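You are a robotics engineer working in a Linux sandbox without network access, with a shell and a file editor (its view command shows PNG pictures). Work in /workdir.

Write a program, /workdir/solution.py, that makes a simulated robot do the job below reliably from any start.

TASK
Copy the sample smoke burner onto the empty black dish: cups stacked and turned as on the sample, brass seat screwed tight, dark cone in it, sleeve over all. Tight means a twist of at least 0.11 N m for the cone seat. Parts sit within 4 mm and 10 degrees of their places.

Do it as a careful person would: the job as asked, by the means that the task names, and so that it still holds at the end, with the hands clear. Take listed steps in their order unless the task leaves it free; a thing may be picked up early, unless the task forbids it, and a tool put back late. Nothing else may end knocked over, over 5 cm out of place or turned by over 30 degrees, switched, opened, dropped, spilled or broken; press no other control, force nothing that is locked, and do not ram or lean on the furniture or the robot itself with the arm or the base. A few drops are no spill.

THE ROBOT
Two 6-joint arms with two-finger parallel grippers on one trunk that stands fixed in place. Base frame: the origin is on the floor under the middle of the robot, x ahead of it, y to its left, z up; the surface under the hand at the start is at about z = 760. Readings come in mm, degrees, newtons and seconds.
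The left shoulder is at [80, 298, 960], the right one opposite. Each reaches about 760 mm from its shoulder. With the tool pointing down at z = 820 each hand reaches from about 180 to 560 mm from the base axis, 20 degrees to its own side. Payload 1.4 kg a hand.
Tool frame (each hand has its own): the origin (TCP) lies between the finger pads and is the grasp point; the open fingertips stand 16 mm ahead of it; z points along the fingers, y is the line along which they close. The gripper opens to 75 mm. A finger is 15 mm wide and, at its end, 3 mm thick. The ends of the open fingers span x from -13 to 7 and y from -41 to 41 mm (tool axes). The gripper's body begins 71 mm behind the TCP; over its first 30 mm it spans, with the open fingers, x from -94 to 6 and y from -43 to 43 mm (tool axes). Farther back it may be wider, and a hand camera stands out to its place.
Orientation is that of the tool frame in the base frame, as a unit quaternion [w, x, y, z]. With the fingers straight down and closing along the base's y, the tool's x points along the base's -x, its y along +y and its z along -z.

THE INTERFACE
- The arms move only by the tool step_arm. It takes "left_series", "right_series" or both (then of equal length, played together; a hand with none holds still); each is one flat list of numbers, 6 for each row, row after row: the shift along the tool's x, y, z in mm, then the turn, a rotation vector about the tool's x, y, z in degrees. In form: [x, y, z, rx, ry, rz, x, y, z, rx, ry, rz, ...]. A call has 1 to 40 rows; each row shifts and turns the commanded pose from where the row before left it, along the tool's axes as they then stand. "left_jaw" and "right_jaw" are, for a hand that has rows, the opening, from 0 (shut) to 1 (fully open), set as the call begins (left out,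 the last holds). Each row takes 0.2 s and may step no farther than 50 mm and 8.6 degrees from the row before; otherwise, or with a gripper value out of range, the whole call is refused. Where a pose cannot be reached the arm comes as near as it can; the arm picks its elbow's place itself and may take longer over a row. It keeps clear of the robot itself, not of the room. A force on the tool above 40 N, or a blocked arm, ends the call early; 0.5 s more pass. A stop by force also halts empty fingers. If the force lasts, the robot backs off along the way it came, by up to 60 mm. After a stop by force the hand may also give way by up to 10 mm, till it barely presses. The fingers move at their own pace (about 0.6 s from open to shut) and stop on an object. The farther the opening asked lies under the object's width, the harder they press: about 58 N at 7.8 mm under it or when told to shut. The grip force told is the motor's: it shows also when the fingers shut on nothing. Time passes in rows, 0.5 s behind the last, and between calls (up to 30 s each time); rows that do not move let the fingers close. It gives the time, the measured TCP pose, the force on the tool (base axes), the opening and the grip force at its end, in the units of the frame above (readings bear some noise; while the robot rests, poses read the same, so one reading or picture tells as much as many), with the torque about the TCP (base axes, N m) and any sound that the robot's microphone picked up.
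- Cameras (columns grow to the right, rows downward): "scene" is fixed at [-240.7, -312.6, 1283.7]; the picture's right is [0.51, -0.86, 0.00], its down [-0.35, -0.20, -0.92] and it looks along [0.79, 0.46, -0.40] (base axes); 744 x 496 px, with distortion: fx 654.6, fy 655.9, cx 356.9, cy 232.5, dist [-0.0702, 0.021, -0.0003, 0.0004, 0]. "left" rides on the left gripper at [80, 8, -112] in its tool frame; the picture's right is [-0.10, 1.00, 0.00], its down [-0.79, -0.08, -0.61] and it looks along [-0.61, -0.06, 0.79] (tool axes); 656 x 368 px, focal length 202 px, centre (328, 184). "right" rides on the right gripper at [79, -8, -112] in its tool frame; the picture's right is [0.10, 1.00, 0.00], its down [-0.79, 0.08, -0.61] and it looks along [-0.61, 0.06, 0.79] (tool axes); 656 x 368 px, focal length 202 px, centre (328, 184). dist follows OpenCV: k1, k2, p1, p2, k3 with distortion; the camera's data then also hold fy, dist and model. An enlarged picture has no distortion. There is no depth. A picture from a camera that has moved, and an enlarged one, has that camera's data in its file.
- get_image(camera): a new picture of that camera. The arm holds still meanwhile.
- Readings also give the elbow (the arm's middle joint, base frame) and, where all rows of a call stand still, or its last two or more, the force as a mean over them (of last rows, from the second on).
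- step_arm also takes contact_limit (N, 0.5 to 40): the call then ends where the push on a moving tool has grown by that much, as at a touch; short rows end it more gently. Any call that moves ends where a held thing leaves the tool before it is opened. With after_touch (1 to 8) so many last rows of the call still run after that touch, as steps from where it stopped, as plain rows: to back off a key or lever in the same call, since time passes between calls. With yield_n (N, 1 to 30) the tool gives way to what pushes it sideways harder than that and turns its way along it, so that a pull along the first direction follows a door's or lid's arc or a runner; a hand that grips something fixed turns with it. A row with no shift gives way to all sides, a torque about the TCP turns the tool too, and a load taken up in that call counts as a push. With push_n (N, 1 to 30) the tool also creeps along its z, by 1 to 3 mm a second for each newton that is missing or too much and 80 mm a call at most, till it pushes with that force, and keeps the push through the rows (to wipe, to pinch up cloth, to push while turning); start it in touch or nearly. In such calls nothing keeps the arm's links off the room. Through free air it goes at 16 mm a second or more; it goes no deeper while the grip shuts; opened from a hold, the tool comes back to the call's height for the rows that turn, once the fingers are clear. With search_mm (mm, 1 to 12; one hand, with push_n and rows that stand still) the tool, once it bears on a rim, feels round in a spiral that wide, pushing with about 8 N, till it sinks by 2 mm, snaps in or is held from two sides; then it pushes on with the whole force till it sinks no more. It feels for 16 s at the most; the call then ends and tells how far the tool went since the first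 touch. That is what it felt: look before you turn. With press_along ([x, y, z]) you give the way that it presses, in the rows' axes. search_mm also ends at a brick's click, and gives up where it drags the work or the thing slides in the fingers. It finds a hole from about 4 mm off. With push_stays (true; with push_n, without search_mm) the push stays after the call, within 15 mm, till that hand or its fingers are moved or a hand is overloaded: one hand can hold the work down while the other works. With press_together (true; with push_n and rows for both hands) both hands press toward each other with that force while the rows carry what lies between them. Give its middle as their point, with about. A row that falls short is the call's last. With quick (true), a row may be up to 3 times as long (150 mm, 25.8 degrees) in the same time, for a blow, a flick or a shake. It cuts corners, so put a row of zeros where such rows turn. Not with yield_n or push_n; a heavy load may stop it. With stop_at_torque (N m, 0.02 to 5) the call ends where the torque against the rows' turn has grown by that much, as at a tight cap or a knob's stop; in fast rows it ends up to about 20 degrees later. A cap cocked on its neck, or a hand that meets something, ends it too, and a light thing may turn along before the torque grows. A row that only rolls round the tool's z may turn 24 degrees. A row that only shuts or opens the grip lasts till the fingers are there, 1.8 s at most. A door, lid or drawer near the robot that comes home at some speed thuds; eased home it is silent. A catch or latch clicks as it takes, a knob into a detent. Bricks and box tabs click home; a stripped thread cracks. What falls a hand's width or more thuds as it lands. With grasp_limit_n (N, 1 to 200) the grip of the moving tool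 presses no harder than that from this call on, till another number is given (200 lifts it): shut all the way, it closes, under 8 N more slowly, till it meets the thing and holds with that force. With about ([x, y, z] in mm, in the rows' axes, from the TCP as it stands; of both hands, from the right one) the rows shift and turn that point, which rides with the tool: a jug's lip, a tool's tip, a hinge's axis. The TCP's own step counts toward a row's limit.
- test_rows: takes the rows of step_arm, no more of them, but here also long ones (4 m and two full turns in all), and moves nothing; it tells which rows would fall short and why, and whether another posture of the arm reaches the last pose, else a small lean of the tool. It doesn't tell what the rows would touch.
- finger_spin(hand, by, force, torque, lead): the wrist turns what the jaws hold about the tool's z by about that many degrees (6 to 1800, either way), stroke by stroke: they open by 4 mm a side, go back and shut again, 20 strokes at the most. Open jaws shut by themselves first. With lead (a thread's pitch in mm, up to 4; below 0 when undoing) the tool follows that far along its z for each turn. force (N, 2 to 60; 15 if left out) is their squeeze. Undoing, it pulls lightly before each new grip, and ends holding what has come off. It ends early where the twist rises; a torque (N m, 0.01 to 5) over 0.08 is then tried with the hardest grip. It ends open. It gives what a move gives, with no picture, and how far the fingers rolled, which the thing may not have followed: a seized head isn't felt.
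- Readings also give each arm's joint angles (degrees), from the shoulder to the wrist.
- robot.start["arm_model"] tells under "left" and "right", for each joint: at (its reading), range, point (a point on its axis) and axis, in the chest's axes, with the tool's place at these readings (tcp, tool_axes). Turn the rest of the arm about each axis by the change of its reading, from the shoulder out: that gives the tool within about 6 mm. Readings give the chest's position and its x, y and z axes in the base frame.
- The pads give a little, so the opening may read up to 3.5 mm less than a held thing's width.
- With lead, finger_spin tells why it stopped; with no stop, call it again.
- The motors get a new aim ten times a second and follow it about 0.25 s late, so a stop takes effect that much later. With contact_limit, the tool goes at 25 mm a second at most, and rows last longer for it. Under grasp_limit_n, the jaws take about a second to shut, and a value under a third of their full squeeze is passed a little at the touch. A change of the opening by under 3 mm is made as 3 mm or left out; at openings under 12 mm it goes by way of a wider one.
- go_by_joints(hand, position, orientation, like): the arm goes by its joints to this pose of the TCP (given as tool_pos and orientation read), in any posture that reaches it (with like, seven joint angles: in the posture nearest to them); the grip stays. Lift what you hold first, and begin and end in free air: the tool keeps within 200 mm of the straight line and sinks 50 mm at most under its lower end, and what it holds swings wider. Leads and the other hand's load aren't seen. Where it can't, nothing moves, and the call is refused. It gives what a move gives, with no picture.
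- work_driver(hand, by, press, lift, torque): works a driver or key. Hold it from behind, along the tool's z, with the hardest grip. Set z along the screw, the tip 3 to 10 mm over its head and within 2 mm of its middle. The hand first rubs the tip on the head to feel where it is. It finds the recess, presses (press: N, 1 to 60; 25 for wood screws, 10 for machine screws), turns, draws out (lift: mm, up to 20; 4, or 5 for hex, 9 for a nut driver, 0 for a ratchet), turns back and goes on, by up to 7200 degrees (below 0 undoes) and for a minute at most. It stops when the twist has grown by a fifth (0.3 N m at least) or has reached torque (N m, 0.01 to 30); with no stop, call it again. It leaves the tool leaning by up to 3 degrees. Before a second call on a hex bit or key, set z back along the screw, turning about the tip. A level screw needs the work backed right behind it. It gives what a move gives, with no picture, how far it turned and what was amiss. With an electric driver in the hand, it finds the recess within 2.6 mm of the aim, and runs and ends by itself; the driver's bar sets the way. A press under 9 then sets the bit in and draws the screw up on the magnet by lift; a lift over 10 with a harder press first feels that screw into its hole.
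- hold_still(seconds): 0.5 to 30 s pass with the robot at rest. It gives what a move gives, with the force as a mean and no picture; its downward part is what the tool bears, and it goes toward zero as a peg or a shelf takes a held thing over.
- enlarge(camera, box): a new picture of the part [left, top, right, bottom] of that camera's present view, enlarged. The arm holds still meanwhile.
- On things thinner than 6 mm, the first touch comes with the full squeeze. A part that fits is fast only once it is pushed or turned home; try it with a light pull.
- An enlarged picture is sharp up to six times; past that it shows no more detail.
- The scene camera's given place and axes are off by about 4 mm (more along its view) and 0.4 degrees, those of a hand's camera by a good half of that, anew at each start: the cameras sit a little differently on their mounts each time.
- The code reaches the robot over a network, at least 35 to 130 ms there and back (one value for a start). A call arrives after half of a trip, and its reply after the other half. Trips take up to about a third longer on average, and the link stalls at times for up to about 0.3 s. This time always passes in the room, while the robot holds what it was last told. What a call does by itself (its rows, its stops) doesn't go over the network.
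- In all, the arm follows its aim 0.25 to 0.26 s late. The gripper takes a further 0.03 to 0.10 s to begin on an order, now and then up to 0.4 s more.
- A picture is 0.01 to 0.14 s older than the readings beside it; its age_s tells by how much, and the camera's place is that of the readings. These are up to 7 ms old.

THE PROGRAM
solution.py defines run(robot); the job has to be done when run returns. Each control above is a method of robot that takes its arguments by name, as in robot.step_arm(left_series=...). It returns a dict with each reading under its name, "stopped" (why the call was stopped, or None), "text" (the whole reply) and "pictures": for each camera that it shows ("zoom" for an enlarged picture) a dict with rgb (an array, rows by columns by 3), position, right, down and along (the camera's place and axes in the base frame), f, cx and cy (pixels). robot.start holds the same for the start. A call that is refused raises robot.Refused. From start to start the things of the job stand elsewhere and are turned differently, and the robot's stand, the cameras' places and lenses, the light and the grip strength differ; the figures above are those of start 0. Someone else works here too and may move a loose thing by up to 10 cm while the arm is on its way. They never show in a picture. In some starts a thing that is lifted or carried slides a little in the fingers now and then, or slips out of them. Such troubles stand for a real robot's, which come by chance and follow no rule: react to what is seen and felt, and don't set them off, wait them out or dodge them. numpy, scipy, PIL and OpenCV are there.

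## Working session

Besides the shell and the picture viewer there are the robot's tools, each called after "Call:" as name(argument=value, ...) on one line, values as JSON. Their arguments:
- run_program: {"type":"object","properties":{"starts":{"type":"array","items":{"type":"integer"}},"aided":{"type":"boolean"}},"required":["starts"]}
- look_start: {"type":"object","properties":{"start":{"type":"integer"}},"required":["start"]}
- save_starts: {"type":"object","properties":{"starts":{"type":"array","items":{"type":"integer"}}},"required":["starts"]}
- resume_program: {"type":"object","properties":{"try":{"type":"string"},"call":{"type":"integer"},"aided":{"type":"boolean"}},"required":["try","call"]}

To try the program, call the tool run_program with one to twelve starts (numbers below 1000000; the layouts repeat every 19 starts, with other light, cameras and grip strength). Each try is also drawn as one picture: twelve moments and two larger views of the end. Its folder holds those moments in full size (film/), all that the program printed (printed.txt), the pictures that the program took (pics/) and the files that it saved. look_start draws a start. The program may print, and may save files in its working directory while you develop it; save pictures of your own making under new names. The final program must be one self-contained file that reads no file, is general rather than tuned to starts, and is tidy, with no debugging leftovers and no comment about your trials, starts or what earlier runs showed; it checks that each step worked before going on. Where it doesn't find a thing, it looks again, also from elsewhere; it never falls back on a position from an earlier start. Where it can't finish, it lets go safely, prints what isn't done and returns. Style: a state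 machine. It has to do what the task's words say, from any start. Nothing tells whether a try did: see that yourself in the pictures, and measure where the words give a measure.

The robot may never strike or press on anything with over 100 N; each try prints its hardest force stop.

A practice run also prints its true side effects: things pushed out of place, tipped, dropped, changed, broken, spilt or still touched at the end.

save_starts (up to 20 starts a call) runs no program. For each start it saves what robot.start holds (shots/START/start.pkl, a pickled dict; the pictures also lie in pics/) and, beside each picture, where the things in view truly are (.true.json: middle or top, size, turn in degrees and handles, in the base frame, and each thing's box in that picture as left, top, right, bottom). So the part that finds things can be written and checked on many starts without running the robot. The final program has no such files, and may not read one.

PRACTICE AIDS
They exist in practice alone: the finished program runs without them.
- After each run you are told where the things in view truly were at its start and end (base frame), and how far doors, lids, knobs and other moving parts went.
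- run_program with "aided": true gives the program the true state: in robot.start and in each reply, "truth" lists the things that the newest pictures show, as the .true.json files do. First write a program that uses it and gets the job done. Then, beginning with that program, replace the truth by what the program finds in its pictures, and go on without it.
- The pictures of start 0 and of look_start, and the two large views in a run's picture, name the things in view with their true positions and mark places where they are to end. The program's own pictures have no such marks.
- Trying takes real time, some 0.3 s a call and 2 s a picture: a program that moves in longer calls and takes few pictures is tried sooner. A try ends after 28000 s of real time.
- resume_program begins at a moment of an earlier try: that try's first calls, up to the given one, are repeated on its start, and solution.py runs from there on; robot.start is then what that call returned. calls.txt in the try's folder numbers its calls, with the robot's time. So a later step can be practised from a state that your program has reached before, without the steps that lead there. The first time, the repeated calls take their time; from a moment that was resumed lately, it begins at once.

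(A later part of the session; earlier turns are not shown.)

```bash
cd /workdir && cat p6_job.py
```

```text
# ---------------------------------------------------------------------------------------------------
# The job: a state machine in which each state returns the next one
# ---------------------------------------------------------------------------------------------------

MOST_STATES, MOST_SETBACKS, MOST_REPEATS = 300, 30, 4
PITCH = 0.85         # of the seat's thread
THREAD_START = 95.0  # the height at which the seat rests on the stud before it is turned
FREE_TURN = 1550.0   # so far the seat surely turns before it meets the cups
MOST_TURN = 4500.0
TIGHT = 0.16         # N m beyond the joints' friction; the job asks for 0.11
PRESS = 9.0          # N on the seat, so that the dish does not turn along


class Job:
    def __init__(self, robot):
        self.robot = robot
        self.bench = Bench(robot)
        self.planner = Planner(self.bench)
        self.design = None     # the sample's cups from the bottom up, each with the heading of its leaf
        self.unchecked = None  # the part that was put on last and the arm that did it, until it is seen to sit well
        self.unsure = False    # whether the held part has to be set down, as it is not seen how it is held
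        self.misplaced = None  # where that part was seen instead, and the grip to take it with
        self.goal = None       # the held part's target, turned to suit the hand
        self.stroke = None
        self.turned, self.idle_twists, self.press, self.tight = 0.0, [], PRESS, False
        self.setbacks = Counter()

    def run(self):
        state = self.begin
        for _ in range(MOST_STATES):
            try:
                state = state()
            except (Setback, self.robot.Refused, np.linalg.LinAlgError) as setback:
                print(f"{state.__name__}: {setback}")
                self.setbacks[str(setback)] += 1
                if sum(self.setbacks.values()) > MOST_SETBACKS or self.setbacks[str(setback)] > MOST_REPEATS:
                    break
                state = self.recover
            if state is None:
                return
        self.give_up()

    # What comes next

    @property
    def holder(self):
        return next((arm for arm in self.bench.arms if arm.load), None)

    def parts_left(self):
        cups = [name for name, _ in self.design] if self.design else list(LEAVES)
        return [name for name in (*cups, "seat", "cone", "sleeve") if name not in self.bench.built]

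    def target(self, name):
        """Where the part belongs, in the dish's frame."""
        if name not in LEAVES:
            return shift(z={"seat": STACK_TOP, "cone": STACK_TOP + SEAT_FLOOR, "sleeve": DISH_FLOOR}[name])
        names, headings = zip(*self.design)
        level, lowest = names.index(name), self.bench.built.get(names[0])
        turn = headings[0] - heading(self.bench.place("dish")) if lowest is None else heading(lowest)
        return shift(z=BOSS_TOP + level * HUB_HEIGHT) @ spin(Z, 90 * round(turn / 90) + headings[level] - headings[0])

    def take_stock(self):
        if self.unsure and self.holder and "dish" in self.bench.standing:
            return self.set_aside
        if self.bench.missing():
            return self.search
        if self.design is None:
            return self.read_sample
        if self.bench.home is None:
            return self.read_dish
        if self.holder:
            return self.deliver
        if self.unchecked:
            return self.check_part
        if "seat" in self.bench.built and not self.tight:
            return self.screw
        return self.fetch if self.parts_left() else self.finish

    # Finding the things

    def begin(self):
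        for arm in self.bench.arms:
            x, y, z = arm.pose[:3, 3]
            if z < LOOKOUT_HEIGHT - 10:
                arm.rise(LOOKOUT_HEIGHT - 40 - z, 20)
                arm.follow(arm.straight(tool_pose([min(x, 300), y, LOOKOUT_HEIGHT], 0, 10)))
            arm.open(FULL_GAP)
        return self.survey

    def survey(self):
        """Finds the things, and from the sight of them learns the errors of the arms' joints."""
        bench = self.bench
        for arm in bench.arms:
            for _ in bench.lookouts(arm):
                if arm.mount is arm.told_mount:
                    arm.find_mount()
                known = [name for name in THINGS if name in bench.standing and name not in DETAIL]
                if bench.calibration.count(arm) == 0:
                    bench.search(arm, ["dish"])
                    known = known[1:]
                if bench.calibration.count(arm):
                    for name in known:
                        bench.sight(arm, name, slack=8.0)
                    bench.search(arm, bench.missing())
        return self.take_stock

    def search(self):
        """Looks for what is missing: where it last was, then all over the table, then where the fixed camera hints."""
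        bench = self.bench
        for name in [name for name in bench.missing() if name in bench.lost]:
            point = np.r_[bench.lost[name][:2, 3], TABLE + solids(name)[-1][3] / 2]
            for turn in (0, 40, -40):
                if name in bench.missing():
                    arm = bench.go_look(point, 380 if name in BULKY else 330, turn, 5)
                    if not bench.sight(arm, name, bench.lost[name], 10.0):
                        bench.search(arm, [name])
        for arm in bench.arms:
            for _ in bench.lookouts(arm) if bench.missing() else ():
                for tile in arm.tiles():
                    if bench.missing():
                        bench.search(arm, bench.missing(), tile)
                if not bench.missing():
                    break
        if bench.missing():
            for arm in bench.arms:
                bench.park(arm)
            for name, point in bench.scene_hints(bench.missing()):
                if name in bench.missing():
                    bench.search(bench.go_look(point, 330), [name])
        if bench.missing():
            raise Setback("cannot find the " + ", the ".join(bench.missing()))
        return self.take_stock

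    def read_sample(self):
        """Reads, from several sides, at which level each of the sample's leaves sits and where it points."""
        bench, names = self.bench, list(LEAVES)
        x, y = bench.place("dish")[:2, 3]
        bench.back_row = [(x + BACK_ROW + 1000, y - 40, 1000, BACK_ROW_TOP)]
        levels = range(len(names))
        matches = np.zeros((len(levels), len(names), len(ALL_ROUND)))
        for views, (turn, tilt) in enumerate([(-40, 20), (0, 30), (30, 20), (65, 10), (0, 5), (-70, 10)], 1):
            arm = bench.go_look(bench.place("sample")[:3, 3] + [0, 0, 70], 290, turn, tilt)
            bench.confirm(arm, "sample", 6.0)
            sample = shift(*bench.place("sample")[:3, 3])
            picture = arm.view(carry(sample, np.concatenate([ring(50, z, 12)[:, 0] for z in (BOSS_TOP, STACK_TOP)])))
            seen = inv(arm.camera) @ sample
            column = [(seen, HUB_RADIUS + 1, 0, STACK_TOP), (seen, SEAT_RADIUS + 1, STACK_TOP, SLEEVE_HEIGHT)]
            matches += [[leaf_matches(picture, name, seen @ shift(z=BOSS_TOP + level * HUB_HEIGHT), ALL_ROUND, column)
                         for name in names] for level in levels]
            (second, _), (best, order) = sorted((matches[levels, order].max(-1).sum() / views, order)
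                                                for order in itertools.permutations(levels))[-2:]
            headings, leads = np.transpose([peak_direction(ALL_ROUND, row / views) for row in matches[levels, order]])
            square = np.degrees(np.angle(np.exp(4j * np.radians(headings)).sum())) / 4
            clear = min(best - second, 2 * leads.min()) * np.sqrt(views) > 0.5
            if views > 2 and clear and np.abs(wrap(headings - square, 90)).max() < 20:
                self.design = [(names[index], square + 90 * round((leaf - square) / 90))
                               for index, leaf in zip(order, headings)]
                bench.put(arm, "sample", sample @ spin(Z, square))
                return self.take_stock
        raise Setback("cannot make out the sample's cups")

    def read_dish(self):
        """Reads how the dish is turned: from its square post, or from the leaves once it bears cups."""
        bench, headings = self.bench, []
        for turn, preferred in zip((0, 0, 35, -35, -20, 20), itertools.cycle(bench.arms)):
            arm = bench.go_look(bench.place("dish")[:3, 3] + [0, 0, 55], 230, turn, 25, preferred)
            bench.confirm(arm, "dish", 6.0, post=not bench.built)
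            if bench.built and not bench.read_leaves(arm):
                continue
            dish = bench.place("dish")
            if any(abs(wrap(heading(dish) - earlier)) < 4 for earlier in headings):
                bench.home = dish
                return self.take_stock
            headings.append(heading(dish))
        raise Setback("cannot make out how the dish is turned")

    # Taking a part and bringing it over

    def fetch(self):
        bench, name = self.bench, self.parts_left()[0]
        handling, planned = HANDLING[name], bench.place(name)
        arm, hold = self.planner.choose_grip(name, self.target(name))
        if arm is None:
            return self.look_closer
        bench.park(bench.other(arm))
        bench.travel(arm, shift(z=handling.hover + 30) @ planned @ hold, opening=handling.opening + 6)
        bench.confirm(arm, name)
        moved = to_step(inv(planned) @ bench.place(name))
        if norm(moved[:2]) > 12 or abs(moved[5]) > 15:
            raise Setback(f"the {name} has been moved")
        arm.reach(shift(z=handling.hover) @ bench.place(name) @ hold, 1.5, 10, opening=handling.opening)
        if name != "sleeve":
            bench.confirm(arm, name, 3.0)
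        self.grasp(arm, name, bench.place(name), hold)
        arm.rise(25)
        self.mind_load(arm)
        return self.deliver

    def look_closer(self):
        """The next part stands too tight for the usual margins, so it and its neighbours are measured anew."""
        bench, name = self.bench, self.parts_left()[0]
        arm = bench.go_look(bench.place(name)[:3, 3], 300, 0, 0)
        for other in {"dish", "sleeve"} & set(bench.standing):
            bench.sight(arm, other)
        bench.confirm(arm, name)
        self.planner.least_room = 1.0
        if self.planner.choose_grip(name, self.target(name))[0] is None:
            raise Setback(f"no hand can get at the {name}")
        return self.fetch

    def grasp(self, arm, name, place, hold):
        handling = HANDLING[name]
        arm.reach(place @ hold, 1.5 if name == "sleeve" else 0.9, 5)
        arm.shut(handling.force)
        if abs(arm.gap - handling.width) > 3.5:
            self.let_go(arm, handling.opening)
            raise Setback(f"the fingers missed the {name}")
        self.bench.lose(name, place)
        arm.take(name, place)
        arm.press(-SLEEVE_WEIGHT * (name == "sleeve"))

    @staticmethod
    def holds(arm):
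        return arm.gap > 0.4 * HANDLING[arm.load].width

    def mind_load(self, arm):
        """Makes sure that the part is still held, and measures how. The sleeve is too near for the hand's camera."""
        if not self.holds(arm):
            raise Setback(f"the {arm.load} is no longer in the fingers")
        if arm.load != "sleeve" and not self.bench.check_load(arm) and not self.unsure:
            self.unsure = True
            raise Setback(f"cannot see how the {arm.load} is held")

    def deliver(self):
        name = self.holder.load
        self.goal = self.planner.choose_turn(self.holder, self.target(name))
        if self.goal is None:
            return self.set_aside
        return {"seat": self.start_seat, "cone": self.set_cone, "sleeve": self.lower_sleeve}.get(name, self.stack_cup)

    def set_aside(self):
        """Sets the held part down where, and turned so that, a new grip can bring it to its place."""
        bench, arm = self.bench, self.holder
        name = arm.load
        spot = self.planner.choose_spot(arm, self.target(name))
        bench.park(bench.other(arm))
        bench.travel(arm, shift(z=25) @ spot @ inv(arm.held))
        self.mind_load(arm)
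        arm.reach(shift(z=8) @ spot @ inv(arm.held), 1.5, 5)
        arm.press(0.0)
        arm.lower(TABLE - 1)
        bench.put(arm, name, shift(*arm.load_pose[:2, 3], TABLE) @ spin(Z, heading(arm.load_pose)))
        self.let_go(arm, HANDLING[name].opening, HANDLING[name].hover + 30)
        return self.take_stock

    def let_go(self, arm, opening, height=30.0):
        arm.open(opening)
        arm.load, self.unsure = None, False
        arm.rise(height)

    def above(self, arm, height):
        """The tool's pose with the held part over its place, at a height above the dish's foot."""
        return self.bench.place("dish") @ shift(z=height - self.goal[2, 3]) @ self.goal @ inv(arm.held)

    def miss(self, arm, height):
        """The step by which the held part is off that pose."""
        return to_step(inv(self.above(arm, height) @ arm.held) @ arm.load_pose)

    def hover(self, arm, locate):
        """Brings the held part just over its place, judging both in the same pictures."""
        bench, entry = self.bench, HANDLING[arm.load].entry
        bench.travel(arm, self.above(arm, entry + 12))
        for attempt in range(8):
            self.mind_load(arm)
            locate()
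            if bench.home is None:
                raise Setback("the dish has been moved")
            miss = self.miss(arm, entry)
            if max(norm(miss[:2]) / 2, miss[2] / 7, norm(miss[3:5]), abs(miss[5]) / 1.5) < 1 + 0.15 * attempt:
                return
            arm.reach(self.above(arm, entry + 2), 1.3, 4)
        raise Setback(f"the {arm.load} does not come to rest over its place")

    def lower_on_post(self, arm, height):
        """Brings the held cup or seat over the post and down it. Returns how far it stays above the height."""
        bench = self.bench
        bench.park(bench.other(arm))
        self.hover(arm, lambda: bench.confirm(arm, "dish", post=True))
        *centre, foot = bench.place("dish")[:3, 3]
        lack = arm.lower(foot + max(height, POST_SHOULDER - 4), centre, 3)
        return lack if lack > 3 or height > POST_SHOULDER else arm.lower(foot + height, centre)

    def post_watch(self, arm, height, distance):
        """Brings the free hand's camera to where it sees, from the side, the held part go to its place."""
        bench, watcher = self.bench, self.bench.other(arm)
        point = bench.place("dish")[:3, 3] + [0, 0, height]
        bench.park(watcher)
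        descent = [self.above(arm, z) for z in np.linspace(HANDLING[arm.load].entry + 12, self.goal[2, 3], 3)]
        way = np.concatenate([[arm.pose], bench.route(arm, descent[0])[::4], descent])
        side = wrap(heading(descent[0] @ FINGERS_DOWN) + 90 - watcher.azimuth(point), 180)
        pose = bench.viewpoint(watcher, point, distance, np.clip(side, -30, 30), 25, way)
        if pose is not None:
            bench.travel(watcher, pose, opening=FULL_GAP)
        return pose is not None

    def check_part(self):
        """Looks at the part that was put on last. If it sits badly it is taken again; if it is gone, searched for."""
        bench, (name, arm) = self.bench, self.unchecked
        found = bench.inspect(bench.other(arm) if name == "sleeve" else arm, name)
        for turn in (0, 40, -40):
            if found is None:
                eye = bench.go_look(bench.place(name)[:3, 3] + [0, 0, 40], 380 if name == "sleeve" else 230, turn, 20)
                bench.confirm(eye, "dish", 6.0)
                found = bench.inspect(eye, name)
        self.unchecked = None
        if found is None:
            bench.lose(name, bench.place(name))
            raise Setback(f"the {name} is not on the dish")
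        off = to_step(inv(bench.place(name)) @ found)
        sits = norm(off[:2]) < 3.2 and abs(off[2]) < 3 and norm(off[3:5]) < 8 and abs(off[5]) < 30
        if sits or name == "seat":
            return self.take_stock
        self.unchecked, self.misplaced = (name, arm), (found, spin(Z, -off[5]) @ inv(arm.held))
        return self.retake

    def retake(self):
        """Takes the part that sits badly off the dish again, with the grip that put it there."""
        (name, arm), (place, hold) = self.unchecked, self.misplaced
        self.bench.travel(arm, shift(z=HANDLING[name].hover + 15) @ place @ hold, opening=HANDLING[name].opening)
        self.grasp(arm, name, place, hold)
        self.unchecked = None
        raise Setback(f"the {name} did not sit well")

    def leave(self, arm, opening, height):
        """Lets go of the part in its place."""
        self.bench.built[arm.load], self.unchecked = self.goal, (arm.load, arm)
        self.let_go(arm, opening, height)
        return self.check_part

    # The cups

    def stack_cup(self):
        arm, height = self.holder, self.goal[2, 3]
        if self.lower_on_post(arm, height) > 3:
            self.bench.home = None
            raise Setback(f"the {arm.load} does not slide down the post")
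        return self.leave(arm, HANDLING[arm.load].opening - 4, POST_TOP - height - 2)

    # The seat

    def start_seat(self):
        """Sets the seat on the stud and gives it a first stroke."""
        bench, arm = self.bench, self.holder
        self.lower_on_post(arm, THREAD_START)
        self.mind_load(arm)
        height = (arm.load_pose - bench.place("dish"))[2, 3]
        if height > THREAD_START + 1.2 or norm((arm.load_pose - bench.place("dish"))[:2, 3]) > 2:
            raise Setback("the seat does not go onto the stud")
        turn = self.planner.room_to_turn(arm)
        bench.built["seat"], arm.load = shift(z=height), None
        self.turned, self.stroke, self.tight = turn, None, False
        arm.follow(arm.circle(arm.load_aim, -turn, 0, 6), still=1)
        arm.open(HANDLING["seat"].opening)
        return self.screw

    def grasp_seat(self, arm, yaw, tilt, force):
        """Takes hold of the seat on the post; if the open fingers are still around it, they swing round it."""
        bench, handling = self.bench, HANDLING["seat"]

        def hold(yaws=yaw, tilts=tilt):
            return shift(*bench.place("seat")[:3, 3]) @ grip(handling.height, yaws, tilts)

        def locate():
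            if not bench.locate_seat(arm):
                self.unchecked = ("seat", arm)
                raise Setback("the seat is not seen on the post")

        bench.park(bench.other(arm))
        if norm((arm.pose @ shift(z=PAD) - hold() @ shift(z=PAD))[:3, 3]) < 12:
            forward_yaw = arm.azimuth(hold()[:3, 3])
            now = heading(arm.pose @ FINGERS_DOWN)
            turn = wrap(yaw - forward_yaw) - wrap(now - forward_yaw)
            lean_now = 180 - lean(arm.pose)
            shares = eased(int((abs(turn) + abs(tilt - lean_now)) / 5.2) + 2)
            arm.follow(hold(now + turn * shares, lean_now + (tilt - lean_now) * shares), still=1)
        else:
            bench.travel(arm, shift(z=35) @ hold(), opening=handling.opening)
            locate()
            arm.reach(hold(), 2.0, 6)
        locate()
        arm.settle(hold(), 1.0, 3)
        arm.shut(force)
        if abs(arm.gap - handling.width) > 3:
            self.let_go(arm, handling.opening)
            raise Setback("the fingers missed the seat")
        arm.held = arm.centred(bench.place("seat"))

    def screw(self):
        """One stroke. Near the end of the thread the hand presses the dish down and feels for the twist to rise."""
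        bench = self.bench
        self.stroke = self.stroke or self.planner.choose_stroke()
        arm, tilt, yaw, turn = self.stroke
        if self.turned > MOST_TURN:
            raise Setback("the seat does not get tight")
        self.grasp_seat(arm, yaw, tilt, 58 if self.turned > FREE_TURN else 20)
        if self.turned <= FREE_TURN and bench.home is not None and bench.read_leaves(arm):
            if wrap(heading(bench.home) - heading(bench.place("dish"))) > 20:
                self.turned = FREE_TURN + 1
                arm.shut(58)
        near_end, start = self.turned > FREE_TURN, heading(arm.pose @ FINGERS_DOWN)
        arm.press(self.press if near_end else 0.7 * PRESS)
        if near_end:
            stop = arm.play(arm.readings_for(arm.circle(arm.load_aim, -turn, 0, 5)), still=2, stop_at_torque=0.12)
        else:
            stop = arm.play(arm.readings_for(arm.circle(arm.load_aim, -turn)), still=2)
        turned = wrap(start - heading(arm.pose @ FINGERS_DOWN))
        self.turned += turned
        bench.built["seat"] = shift(z=max(STACK_TOP, bench.built["seat"][2, 3] - PITCH * turned / 360))
        if stop and near_end:
            return self.tighten
        if not stop:
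            self.idle_twists.append(arm.twist)
        self.release_seat(arm)
        return self.screw

    @staticmethod
    def release_seat(arm):
        """Lets go while still bearing down a little, so that the hand does not lift the dish."""
        arm.press(min(arm.push, 2.0))
        arm.open(HANDLING["seat"].opening)
        arm.press(0.0)

    def tighten(self):
        """Twists on by small steps until the twist, less the joints' friction, stays above what is asked."""
        arm = self.stroke[0]
        idle, twists = np.median(self.idle_twists or [0.08]), []
        arm.press(self.press)
        for _ in range(12):
            arm.follow(arm.circle(arm.load_aim, -1.5), still=3)
            twists.append(arm.twist - idle)
            tight = len(twists) > 2 and min(twists[-2:]) > TIGHT
            if tight:
                break
        slack = wrap(heading(arm.pose @ FINGERS_DOWN) - heading(arm.true_pose(arm.aim) @ FINGERS_DOWN))
        arm.follow(arm.circle(arm.load_aim, slack), still=1)
        self.release_seat(arm)
        print("twist on the seat (N m):", *(f"{twist:.2f}" for twist in twists))
        if not tight:
            self.press = min(self.press + 2 * (max(twists) > TIGHT / 2), 2 * PRESS)
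            self.turned += 90
            return self.screw
        arm.rise(30)
        return self.check_seat

    def check_seat(self):
        bench, arm = self.bench, self.stroke[0]
        bench.confirm(arm, "dish")
        if not bench.locate_seat(arm) or bench.built["seat"][2, 3] > STACK_TOP + 2:
            raise Setback("the seat is not seen down on the cups")
        bench.built["seat"], self.tight = self.target("seat"), True
        bench.read_leaves(arm)
        return self.take_stock

    # The cone

    def set_cone(self):
        bench, arm = self.bench, self.holder

        def locate():
            bench.confirm(arm, "dish")
            found = bench.cross_bearings(arm, arm.load_pose, 2.0)
            if found is None:
                raise Setback("the cone is not seen over the seat")
            arm.held = inv(arm.pose) @ shift(*(found - arm.load_pose)[:3, 3]) @ arm.load_pose

        self.post_watch(arm, STACK_TOP + SEAT_HEIGHT, 230)
        self.hover(arm, locate)
        *centre, floor = (bench.place("dish") @ self.goal)[:3, 3]
        if arm.lower(floor + 2.5, centre, 3) > 0.5:
            raise Setback("the cone does not go into the seat")
        return self.leave(arm, HANDLING["cone"].opening, 30)

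    # The sleeve

    def watch_sleeve(self, arm):
        """Measures, with the other hand's camera, how the sleeve hangs in the fingers."""
        watcher = self.bench.other(arm)
        self.mind_load(arm)
        for doubt in (1, 3):
            fit, _ = self.bench.measure(watcher, "sleeve", arm.load_pose, np.array([4, 4, 4, 2, 2, 0.1]) * doubt)
            if fit is not None:
                arm.held = inv(arm.pose) @ watcher.camera @ fit.pose
                return
        self.unsure = True
        raise Setback("cannot see how the sleeve is held")

    def lower_sleeve(self):
        """Lowers the sleeve in stages, centring it more finely the nearer it comes to the lowest leaf and the rim."""
        bench, arm = self.bench, self.holder
        entry = HANDLING["sleeve"].entry
        if not self.post_watch(arm, 100, 340):
            self.unsure = True
            raise Setback("the free hand cannot get a view of the dish")
        bench.travel(arm, self.above(arm, entry + 12))
        bench.confirm(bench.other(arm), "dish", 6.0)
        if bench.home is None:
            raise Setback("the dish has been moved")
        self.watch_sleeve(arm)
        for height, room in ((entry + 6, 4), (STACK_TOP, 3), (58, 2), (35, 1.2), (23, 1.4), (13, 1.2)):
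            for attempt in range(7):
                arm.reach(self.above(arm, height), room, 8)
                self.watch_sleeve(arm)
                miss = self.miss(arm, height)
                if miss[2] > 6 and attempt > 0:
                    raise Setback("the sleeve does not go down")
                if max(norm(miss[:2]), norm(miss[3:5])) < room * (1 + 0.25 * attempt) and miss[2] < 6:
                    break
        arm.press(0.0)
        *centre, floor = (bench.place("dish") @ self.goal)[:3, 3]
        if arm.lower(floor, centre, 3) > 4:
            raise Setback("the sleeve does not go down")
        return self.leave(arm, HANDLING["sleeve"].opening - 6, 50)

    # Setbacks and endings

    def recover(self):
        """After a setback: finds out what the hands still hold, and draws a held part straight up off the dish."""
        bench, self.stroke = self.bench, None
        for arm in bench.arms:
            arm.play([], still=2)
            name = arm.load
            at_dish = name and "dish" in bench.standing and norm((arm.load_pose - bench.place("dish"))[:2, 3]) < 25
            if name and not self.holds(arm):
                arm.load, self.unsure = None, False
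                bench.lose(name, arm.load_pose)
                if at_dish and self.goal is not None:
                    bench.built[name] = shift(z=THREAD_START) if name == "seat" else self.goal
                    self.unchecked = (name, arm)
            if arm.load is None and arm.opening == 0:
                arm.press(min(arm.push, 2.0))
                arm.open(min(arm.gap + 14, FULL_GAP))
            arm.press(-SLEEVE_WEIGHT * (arm.load == "sleeve"))
            if arm.load and at_dish:
                arm.rise(max(TABLE + HANDLING[name].entry + 8 - arm.load_aim[2], 1), 5)
        return self.take_stock

    def finish(self):
        for arm in self.bench.arms:
            self.bench.park(arm)
        print("the burner is built")

    def give_up(self):
        """Sets a held part down, gets the hands clear and tells what is not done."""
        bench, failures = self.bench, (Setback, self.robot.Refused)
        with suppress(*failures):
            self.recover()
            if self.holder and "dish" in bench.standing:
                self.set_aside()
        for arm in bench.arms:
            with suppress(*failures):
                if arm.load:
                    arm.lower(TABLE)
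                    self.let_go(arm, HANDLING[arm.load].opening, 60)
                bench.park(arm)
        left = [f"the {name} is not in its place" for name in THINGS
                if name in self.parts_left() or (self.unchecked and name == self.unchecked[0])]
        print("not done: " + "; ".join(left + ["the seat is not tight"] * (not self.tight) or ["the hands are not parked"]))


def run(robot):
    Job(robot).run()
```

```bash
cd /workdir && cat p4_bench.py p5_plan.py
```

```text
# ---------------------------------------------------------------------------------------------------
# The bench: where the things are, how to see them, and how to get about between them
# ---------------------------------------------------------------------------------------------------

BULKY = ("dish", "sample", "sleeve")
THINGS = (*BULKY, *LEAVES, "seat", "cone")
SEARCH_AREA = ((170, -470), (650, 430))
ROBOT_BODY = [(175 - 1e5, 0, 1e5, 862), (0, 0, 35, 1500), (60, 300, 55, 1000), (60, -300, 55, 1000)]
BACK_ROW, BACK_ROW_TOP = 78.0, 835.0  # whatever stands this far behind the dish's middle is kept clear of
STOCK_ROW = 110.0                     # and from this far behind it on stand other cones
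LOOKOUTS = [(280, 90, -10, 10), (330, 50, 30, 18), (310, 240, -45, 12), (280, 290, 5, 2)]  # x, y, yaw, tilt
LOOKOUT_HEIGHT = 990.0
DETAIL = {"seat": 3.0, "cone": 4.0}  # pixels per mm; finer pictures show only the knurl and the grain
ALL_ROUND = np.arange(0.0, 360.0, 5.0)


def hull_points(name, pose, margin):
    rings = [ring(radius + margin, z, 12, x) for x, radius, z0, z1 in solids(name) for z in (z0, z1 + margin)]
    return carry(pose, np.concatenate(rings)[:, 0])


def cylinders(name, pose, margin):
    return [(pose @ shift(x), radius + margin, z0, z1) for x, radius, z0, z1 in solids(name)]


class NoWay(Setback):
    """No way to a pose keeps clear of the things and of the other arm."""


@dataclass
class Sighting:
    """A thing's pose in a hand's camera; its place gets better as the arm's errors become known."""
    arm: Arm
    reading: np.ndarray
    pose: np.ndarray

    def place(self):
        return self.arm.true_pose(self.reading) @ self.arm.mount @ self.pose


class Bench:
    def __init__(self, robot):
        self.robot = robot
        self.arms = [Arm(robot, hand) for hand in HANDS]
        self.calibration = Calibration(self.arms)
        self.standing = {}  # sightings of the things that stand on the table
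        self.built = {}     # poses, in the dish's frame, of the parts that are on it
        self.lost = {}      # where things that are missing were last
        self.shifts = Counter()
        self.back_row = []
        self.home = None    # the dish's pose when its heading was read, unless it has been moved since

    def other(self, arm):
        return self.arms[1 - self.arms.index(arm)]

    def place(self, name):
        if name in self.built:
            return self.place("dish") @ self.built[name]
        return upright(self.standing[name].place())

    def places(self):
        return {name: self.place(name) for name in (*self.standing, *(self.built if "dish" in self.standing else ()))}

    def missing(self):
        known = {*self.standing, *self.built, *(arm.load for arm in self.arms)}
        return [name for name in THINGS if name not in known]

    def lose(self, name, pose):
        self.standing.pop(name, None)
        self.built.pop(name, None)
        self.lost[name] = pose
        self.note_moved(name)

    def note_moved(self, name):
        self.shifts[name] += 1
        if name == "dish":
            self.home = None

    def obstacles(self, but=()):
        things = [(*pose[:2, 3], radius, pose[2, 3] + top) for name, place in self.places().items() if name not in but
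                  for pose, radius, _, top in cylinders(name, place, 0)]
        if "sample" in self.standing:
            plinth = np.concatenate([np.c_[CORNERS * (PLINTH_HALF - inset), 4 * [0]] for inset in (10, 30)])
            things += [(x, y, radius, z) for (x, y, z), radius in zip(carry(self.place("sample"), plinth), 4 * [13] + 4 * [31])]
        unseen = [(*pose[:2, 3], 160, TABLE + 175) for name, pose in self.lost.items()
                  if name in BULKY and name in self.missing()]
        return things + unseen + self.back_row + ROBOT_BODY

    # Seeing

    def blockers(self, arm, name):
        """What may hide the thing from the hand's camera, in that camera's frame."""
        back, blockers = inv(arm.camera), []
        for other, place in self.places().items():
            if other == "dish" and name in LEAVES:
                blockers.append((back @ place, 6.0, 0, POST_TOP))
            elif other not in (name, *BULKY):
                blockers += cylinders(other, back @ place, 0.5)
        for holder in self.arms:
            if holder.load not in (None, name, "sleeve"):
                blockers += cylinders(holder.load, back @ holder.load_pose, 1.5)
        return blockers

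    def measure(self, arm, name, guess, spread, turns=(0,), rolls=(0,), post=False, least=0.58):
        """Fits the thing's outline near the guess. Returns the fit and its picture, or twice None."""
        if arm.sees(hull_points(name, guess, 0)).mean() < 0.3:
            return None, None
        near = [other for other in [self.other(arm)] if norm((other.pose - guess)[:3, 3]) < 230]
        pictures = [arm.view(hull_points(name, guess, 2.5 * spread[0]), near)]
        if post:
            pictures.append(arm.view(carry(guess, [[0, 0, POST_TOP - 50], [0, 0, POST_TOP + 30]])))
        seen = inv(arm.camera) @ guess
        if name in DETAIL:
            pictures = [pictures[0].shrunk(DETAIL[name] * seen[2, 3] / pictures[0].focal)]
        guesses = [spin(Z, roll) @ seen @ spin(Z, turn) for roll in rolls for turn in turns]
        if name == "sleeve":
            guesses += [seen @ shift(*1.3 * spread[0] * corner) for corner in CORNERS]
        fit = fit_outline(pictures, OUTLINES[name], guesses, spread, self.blockers(arm, name))
        coloured = name in BULKY or colour_match(pictures[0], name, fit.pose)[0] > (0.05 if fit.support > 0.8 else 0.25)
        return (fit, pictures[0]) if coloured and fit.support > least else (None, None)

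    def sight(self, arm, name, guess=None, slack=4.0, post=False):
        """Looks for a thing standing on the table, at a guessed place or else where it last was."""
        fresh, count = guess is not None, self.calibration.count(arm)
        before = self.place(name) if name in self.standing else self.lost.get(name, guess)
        guess = shift(*(guess if fresh else before)[:2, 3], foot_height(name)) @ spin(Z, heading(before))
        doubt = 4.0 if count == 0 else 1.8 if count < 4 else 0.8
        slack, square = max(slack, 3.5 * doubt), (post and self.home is None) or (fresh and name in LEAVES)
        spread = [slack, slack, (1.5 if name in DETAIL else 4) * doubt, doubt, doubt, 15 if square else 2]
        fit, picture = self.measure(arm, name, guess, spread, (0, 30, -30) if square else (0,),
                                    (0,) if count else (0, -4, 4), post, 0.58 if count else 0.7)
        if fit is None:
            return False
        found = arm.camera @ fit.pose
        if abs(found[2, 3] - guess[2, 3]) > 9 * doubt or lean(found) > 4 + 2 * doubt:
            return False
        turn = wrap(heading(guess) - heading(found))
        if name in LEAVES:
            direction, lead = peak_direction(ALL_ROUND, leaf_matches(picture, name, fit.pose, ALL_ROUND))
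            if lead > 0.3 and abs(wrap(direction, 90)) < 25:
                turn = direction
            elif fresh:
                return False
        fit.pose = fit.pose @ spin(Z, 90 * round(turn / 90))
        same_eye = name not in self.standing or self.standing[name].arm is arm
        if doubt < 1 and norm((found - before)[:2, 3]) > (9 if same_eye else 18):
            self.note_moved(name)
        self.standing[name] = Sighting(arm, arm.reading, fit.pose)
        if fit.support > 0.7 and name not in ("sample", *DETAIL):
            self.calibration.add(arm, fit, f"{name} {self.shifts[name]}", TABLE)
        return True

    def put(self, arm, name, pose):
        """Notes that a thing has been moved to the pose."""
        self.standing[name] = Sighting(arm, arm.reading, inv(arm.camera) @ pose)
        self.shifts[name] += 1

    def confirm(self, arm, name, slack=4.0, post=False):
        """Sights a thing anew. If it is no longer there, it has to be searched for."""
        if not (self.sight(arm, name, slack=slack, post=post) or self.sight(arm, name, slack=12.0, post=post)):
            self.lose(name, self.place(name))
            raise Setback(f"the {name} is not where it was")

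    def locate_seat(self, arm):
        """Takes the place of the dish, and the seat's height, from the sight of the seat on the post."""
        spread = [4, 4, 1.5, 0.8, 0.8, 0.1]
        fit, _ = self.measure(arm, "seat", self.place("seat"), spread)
        if fit is None:
            self.confirm(arm, "dish", 8.0)
            fit, _ = self.measure(arm, "seat", self.place("seat"), spread)
        if fit is not None:
            found, dish = arm.camera @ fit.pose, self.place("dish")
            dish[:2, 3] = found[:2, 3]
            self.put(arm, "dish", dish)
            self.built["seat"] = shift(z=found[2, 3] - dish[2, 3])
        return fit is not None

    def read_leaves(self, arm):
        """Takes the dish's heading from the leaves of the cups on it. Tells whether they were clear to see."""
        dish, cups = self.place("dish"), [name for name in self.built if name in LEAVES]
        picture = arm.view(carry(dish, np.concatenate([ring(52, z, 12)[:, 0] for z in (BOSS_TOP, STACK_TOP)])))
        seen = inv(arm.camera) @ dish
        column = [(seen, HUB_RADIUS + 1, 0, BOSS_TOP + len(cups) * HUB_HEIGHT)]
        matches = [leaf_matches(picture, name, seen @ self.built[name], ALL_ROUND, column) for name in cups]
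        turn, lead = peak_direction(ALL_ROUND, np.mean(matches, 0))
        if lead > 0.25:
            self.standing["dish"].pose = self.standing["dish"].pose @ spin(Z, turn)
        return lead > 0.25

    def inspect(self, arm, name):
        """The pose of a part on the dish, or None if it or the dish is not seen."""
        if not self.sight(arm, "dish"):
            return None
        if name == "cone":
            return self.cross_bearings(arm, self.place(name), 6.0)
        fit, picture = self.measure(arm, name, self.place(name), [3, 3, 3, 3, 3, 3])
        if fit is None:
            return None
        turn, lead = 0, 0
        if name in LEAVES:
            turn, lead = peak_direction(ALL_ROUND, leaf_matches(picture, name, fit.pose, ALL_ROUND))
        return arm.camera @ fit.pose @ spin(Z, 90 * round(turn / 90) * (lead > 0.4))

    def cross_bearings(self, arm, guess, doubt):
        """The cone's pose over the seat. One camera tells its distance badly, so the other helps if it sees both."""
        seat, rim, waist = self.place("seat"), [[0, 0, SEAT_HEIGHT]], [[0, 0, 4]]
        weights, offsets, found = [], [], None
        for eye in (arm, self.other(arm)):
            if norm((eye.camera - seat)[:3, 3]) > 380:
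                continue
            base, _ = self.measure(eye, "seat", seat, [4, 4, 2, 0.8, 0.8, 0.1])
            error = np.zeros(3) if base is None else (eye.camera @ base.pose - seat)[:3, 3]
            cone, _ = self.measure(eye, "cone", shift(*error) @ guess, [2.5, 2.5, 2.5, doubt, doubt, 0.1])
            if base is not None and cone is not None:
                cone, base = eye.camera @ cone.pose, eye.camera @ base.pose
                along = (cone - eye.camera)[:3, 3] / norm((cone - eye.camera)[:3, 3])
                across = np.cross(along, [0, 0, 1]) / norm(along[:2])
                rows = np.array([across / 0.3, np.cross(along, across) / (0.4 if eye is arm else 1.2), along / 3])
                weights.append(rows)
                offsets.append(rows @ (carry(cone, waist) - carry(base, rim))[0])
                found = cone if found is None else found
        if found is None:
            return None
        offset = np.linalg.lstsq(np.concatenate(weights), np.concatenate(offsets), rcond=None)[0]
        return shift(*(carry(seat, rim) + offset - carry(found, waist))[0]) @ found

    def candidates(self, picture, camera, name):
        """Poses at which a picture may show the thing, without those that other things take up or hide."""
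        places, poses = self.places(), []
        for score, x, y in scan(picture, camera, name, SEARCH_AREA):
            pose = shift(x, y, foot_height(name))
            room = solids(name)[0][1]
            taken = any(norm(place[:2, 3] - [x, y]) < 0.9 * (room + solids(other)[0][1])
                        for other, place in places.items() if other != name)
            behind = "sample" in places and name != "sample" and concealed(
                carry(inv(camera) @ pose, [[0, 0, 15]]), [(inv(camera) @ places["sample"], 45, 0, 140)])[0]
            stock = "dish" in places and name not in BULKY and x > places["dish"][0, 3] + STOCK_ROW
            if score > 0.1 and not (taken or behind or stock):
                poses.append(pose)
        return poses

    def search(self, arm, names, points=None):
        """Searches the hand's present view, or the part of it around the points."""
        picture, reading = arm.view(points), arm.reading
        for name in names:
            for pose in self.candidates(picture, arm.true_pose(reading) @ arm.mount, name)[:3]:
                if self.sight(arm, name, pose):
                    break

    def check_load(self, arm):
        """Measures how the held thing sits in the fingers. If it has not slid, fainter edges will do."""
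        for spread, least in ([3, 3, 3, 4, 4, 4], 0.58), ([7, 7, 7, 12, 12, 8], 0.58), ([0.2, 0.2, 0.2, 1, 1, 1], 0.42):
            fit, _ = self.measure(arm, arm.load, arm.pose @ arm.held, spread, least=least)
            if fit is not None:
                arm.held = arm.mount @ fit.pose
                return True
        return False

    # Getting about

    def route(self, arm, goal):
        """A way up, across and down to the goal that is as low as the things on the table allow."""
        start, obstacles, other = arm.true_pose(arm.aim), self.obstacles(), self.other(arm)
        other = other.spheres(other.pose, load=other.cargo)

        def raised(pose):
            return [pose, *arm.attainable(shift(z=[25, 55, 90, 130, 170, 210]) @ pose)]

        def room(way):
            return min(arm.clearance(way, obstacles, load=arm.cargo).min(), arm.distance(way[::2], other).min() - 15)

        middle = np.radians(arm.azimuth((start + goal)[:3, 3] / 2))
        vias = [tool_pose([*arm.base[:2] + out * np.array([np.cos(middle), np.sin(middle)]), 1000],
                          np.degrees(middle), 12) for out in (330, 250)]
        ends = sorted(itertools.product(raised(start), raised(goal)), key=lambda pair: pair[0][2, 3] + pair[1][2, 3])
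        best = (-np.inf, None)
        for via, (a, b) in itertools.product([[], vias[:1], vias[1:]], ends):
            across = np.concatenate([arm.sweep(to, start=at) for at, to in zip([a, *via], [*via, b])])
            if arm.margin(across).min() < min(1, arm.margin(start)):
                continue
            clear = room(across)
            if clear > best[0]:
                up, down = arm.attainable(arm.straight(a, start=start)), arm.attainable(arm.straight(goal, start=b))
                best = (clear, np.concatenate([up, across, down]))
            if clear > 18:
                break
        if best[0] < 4:
            raise NoWay(f"the {arm.hand} arm has no clear way")
        return best[1]

    def travel(self, arm, goal, **options):
        step = to_step(inv(arm.true_pose(arm.aim)) @ goal)
        if norm(step[:3]) > 12 or norm(step[3:]) > 4:
            arm.follow(self.route(arm, goal), still=1, **options)
        elif options:
            arm.drive([], still=3, **options)

    def park(self, arm):
        """Takes the hand out of the way, unless it carries the sleeve."""
        if arm.load != "sleeve":
            self.travel(arm, tool_pose([270, 380 * arm.side, 1000], 10 * arm.side, 10))

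    def lookouts(self, arm):
        """Goes to one place after another from which the hand's camera overlooks the table."""
        self.park(self.other(arm))
        for x, y, yaw, tilt in LOOKOUTS:
            pose = tool_pose([x, y * arm.side, LOOKOUT_HEIGHT], yaw * arm.side, tilt)
            if arm.margin(pose) > 1 and arm.load != "sleeve":
                with suppress(NoWay):
                    self.travel(arm, pose)
                    yield pose

    def viewpoint(self, arm, point, distance, turn=0.0, tilt=15.0, others_way=None):
        """A pose from which the camera sees the point clear of the fingers, as near as may be to the one asked."""
        turns, tilts, far = (a.ravel() for a in np.meshgrid(range(-75, 76, 15), range(0, 41, 10), [1, 1.2, 1.45]))
        poses = tool_pose(np.zeros(3), arm.azimuth(point) + turns, tilts)
        ahead = distance * far[:, None] * np.array([0, -0.24, 0.97])
        poses[:, :3, 3] = point - carry(poses @ arm.mount, ahead[:, None])[:, 0]
        cost = np.abs(turns - turn) + 1.5 * np.abs(tilts - tilt) + 100 * far
        usable = (arm.margin(poses) > 4) & (arm.clearance(poses, self.obstacles(), load=arm.cargo) > 25)
        other = self.other(arm)
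        avoid = other.spheres(other.pose if others_way is None else others_way, load=other.cargo)
        return next((poses[index] for index in cost.argsort() if usable[index] and poses[index, 1, 3] * arm.side > -200
                     and arm.distance(poses[index], avoid) > 40), None)

    def go_look(self, point, distance, turn=0.0, tilt=15.0, preferred=None):
        """Brings a hand's camera to a view of the point, and returns that arm."""
        for arm in sorted(self.arms, key=lambda arm: (arm is not preferred, norm((arm.base - point)[:2]))):
            if arm.load != "sleeve":
                self.park(self.other(arm))
                pose = self.viewpoint(arm, point, distance, turn, tilt)
                if pose is not None:
                    self.travel(arm, pose)
                    return arm
        raise Setback("no hand can get a view of the place")

    def scene_hints(self, names):
        """Points at which the fixed camera seems to show the things."""
        shot = self.robot.get_image(camera="scene")["pictures"]["scene"]
        picture, camera = Picture.of(shot), camera_pose(shot)
        return [(name, pose[:3, 3]) for name in names for pose in self.candidates(picture, camera, name)[:2]]


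# ---------------------------------------------------------------------------------------------------
# Choosing grips
# ---------------------------------------------------------------------------------------------------

YAWS = np.arange(0.0, 360.0, 10.0)


@dataclass(frozen=True)
class Handling:
    width: float     # between the pads
    opening: float
    force: float
    height: float    # of the pads above the thing's foot
    hover: float     # how far above the grip the fingers are still clear of the thing
    entry: float     # how far above the table its foot passes on the way to its place
    tilts: tuple = (0, 12, 20, 28, 36, 43)


HANDLING = {"seat": Handling(28.5, 44, 30, 13, 14, POST_TOP + 5),
            "cone": Handling(11, 30, 8, 17, 22, STACK_TOP + SEAT_HEIGHT + 5),
            "sleeve": Handling(5, 26, 58, SLEEVE_HEIGHT - 22, 38, STACK_TOP + SEAT_FLOOR + CONE_HEIGHT + 12,
                               (20, 28, 36, 44, 52)),
            **{name: Handling(21.5, 36, 25, 20.5, 14, POST_TOP + 5) for name in LEAVES}}


def grip(height, yaw, tilt):
    """The tool's pose, in a thing's frame, with the pads on the thing's axis."""
    return spin(Z, yaw) @ shift(z=height) @ tool_pose(np.zeros(3), 0, tilt) @ shift(z=-PAD)


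def grips(name):
    """The ways to hold a thing (kinds by yaws), and how much each is liked."""
    handling = HANDLING[name]
    tilts = np.array(handling.tilts, float)[:, None]
    if name == "sleeve":
        pinches = [spin(Z, YAWS) @ shift(9, side * (SLEEVE_RADIUS - SLEEVE_WALL)) @ grip(handling.height, 0, tilts)
                   for side in (1, -1)]
        return np.concatenate(pinches), np.tile(-0.4 * (tilts - 20), (2, len(YAWS)))
    beside_leaf = (np.abs(wrap(YAWS, 180)) < 25) * (name in LEAVES)
    return grip(handling.height - 3.5 * beside_leaf, YAWS, tilts), 3.0 * beside_leaf - 0.3 * np.abs(tilts - 20)


def worth(value, least, enough):
    return np.minimum(value, enough) - (100 + 5 * (least - value)) * (value < least)


def through_stroke(merits, turn):
    """For each yaw, the least merit on a clockwise stroke that starts there."""
    return np.min([np.roll(merits, steps, -1) for steps in range(int(turn / YAWS[1]) + 1)], 0)


class Planner:
    """Rates tool poses by the room that they leave the joints and the hand; below 0 they cannot be used."""

    def __init__(self, bench):
        self.bench = bench
        self.least_room = 4.0

    def merits(self, arm, name, poses, rise, but, load=None):
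        way = np.array([shift(z=share * rise) @ poses for share in (0, 0.5, 1)])
        joints = arm.joints_for(way)
        room = arm.clearance(way, self.bench.obstacles((name, *but)), HANDLING[name].opening + 6, load).min(0)
        spots = poses[..., :2, 3]
        awkward = (100 * (spots[..., 1] * arm.side < -240) + 0.03 * np.abs(joints[0, ..., 5])
                   + 0.01 * norm(spots - arm.base[:2], axis=-1))
        return 25 + worth(joint_margin(joints).min(0), 3, 15) + worth(room, self.least_room, 18) - awkward

    def taking(self, arm, name, place):
        poses, liking = grips(name)
        rise = HANDLING[name].entry if name == "sleeve" else HANDLING[name].hover + 30
        return self.merits(arm, name, place @ poses, rise, ()) + liking

    def putting(self, arm, name, poses, target):
        rise = HANDLING[name].entry + 12 - target[2, 3]
        merits = self.merits(arm, name, self.bench.place("dish") @ target @ poses, rise, ("dish", *self.bench.built))
        return through_stroke(merits, 60) if name == "seat" else merits

    def direct(self, name, places, target):
        """For each place, the best (merit, arm, grip) with which one hand takes the thing from there to the target."""
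        poses, best = grips(name)[0], [(-np.inf, None, None)] * len(places)
        for arm in self.bench.arms:
            putting = self.putting(arm, name, poses, target)
            putting = putting if name in LEAVES else putting.max(-1, keepdims=True)
            for index, place in enumerate(places):
                taking = self.taking(arm, name, place)
                merits = 0.8 * np.minimum(taking, putting) + 0.2 * np.maximum(taking, putting)
                if merits.max() > best[index][0]:
                    best[index] = (merits.max(), arm, poses.reshape(-1, 4, 4)[merits.argmax()])
        return best

    def choose_grip(self, name, target):
        """A grip that reaches the target if there is one, else one with which the thing can be set down elsewhere."""
        place = self.bench.place(name)
        merit, arm, pose = self.direct(name, [place], target)[0]
        if merit < 0:
            merits = np.array([self.taking(arm, name, place) for arm in self.bench.arms])
            hand, *index = np.unravel_index(merits.argmax(), merits.shape)
            merit, arm, pose = merits.max(), self.bench.arms[hand], grips(name)[0][tuple(index)]
        return (arm, pose) if merit > 0 else (None, None)

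    def choose_turn(self, arm, target):
        """The target, turned to suit the hand if the held thing is round, or None if the hand cannot get there."""
        turns = spin(Z, [0.0] if arm.load in LEAVES else YAWS)
        merits = self.putting(arm, arm.load, turns @ inv(arm.held), target)
        return target @ turns[merits.argmax()] if merits.max() > 0 else None

    def choose_spot(self, arm, target):
        """A free place on the table for the held thing, from which it can best be taken to the target."""
        name, (x, y) = arm.load, self.bench.place("dish")[:2, 3]
        nearest = -100 if name == "sleeve" else -130
        spots = [(x + dx, y + dy) for dx in range(nearest, -20, 35) for dy in range(-210, 211, 35)]
        spots += [tuple(self.bench.lost[name][:2, 3])] * (name in self.bench.lost)
        places = shift(*np.transpose(spots), TABLE)[:, None] @ spin(Z, YAWS[::2])
        merits = self.merits(arm, name, places @ inv(arm.held), 40, (), arm.cargo)
        usable = np.argwhere(merits > 0)
        if name not in LEAVES:
            usable = [(spot, turn) for spot, turn in usable if turn == merits[spot].argmax()]
        usable = sorted(map(tuple, usable), key=lambda index: -merits[index])[:120]
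        if not usable:
            raise Setback(f"there is no free place for the {name}")
        onward = self.direct(name, [places[index] for index in usable], target)
        return places[max(zip(usable, onward), key=lambda pair: merits[pair[0]] + pair[1][0])[0]]

    def room_to_turn(self, arm):
        """How far the hand can turn the held seat clockwise from where it is."""
        turns = np.arange(0.0, 151.0, 10.0)
        seat = upright(arm.load_pose)
        usable = self.merits(arm, "seat", seat @ spin(Z, -turns) @ inv(seat) @ arm.pose, 10, ("dish", *self.bench.built)) > 0
        return max(40.0, turns[np.cumprod(usable).sum() - 1] * usable[0])

    def choose_stroke(self):
        """The arm, tilt, starting yaw and turn of the best stroke for screwing the seat."""
        seat, poses = shift(*self.bench.place("seat")[:3, 3]), grips("seat")
        options = []
        for arm in self.bench.arms:
            merits = self.merits(arm, "seat", seat @ poses[0], 20, ("dish", *self.bench.built)) + poses[1]
            for turn in (40, 60, 80, 100, 120):
                least = through_stroke(merits, turn)
                kind, yaw = np.unravel_index(least.argmax(), least.shape)
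                options.append((least.max() + 0.25 * turn, arm, HANDLING["seat"].tilts[kind], YAWS[yaw], turn))
        merit, *stroke = max(options, key=lambda option: option[0])
        if merit < 30:
            raise Setback("no hand has room to turn the seat")
        return stroke
```

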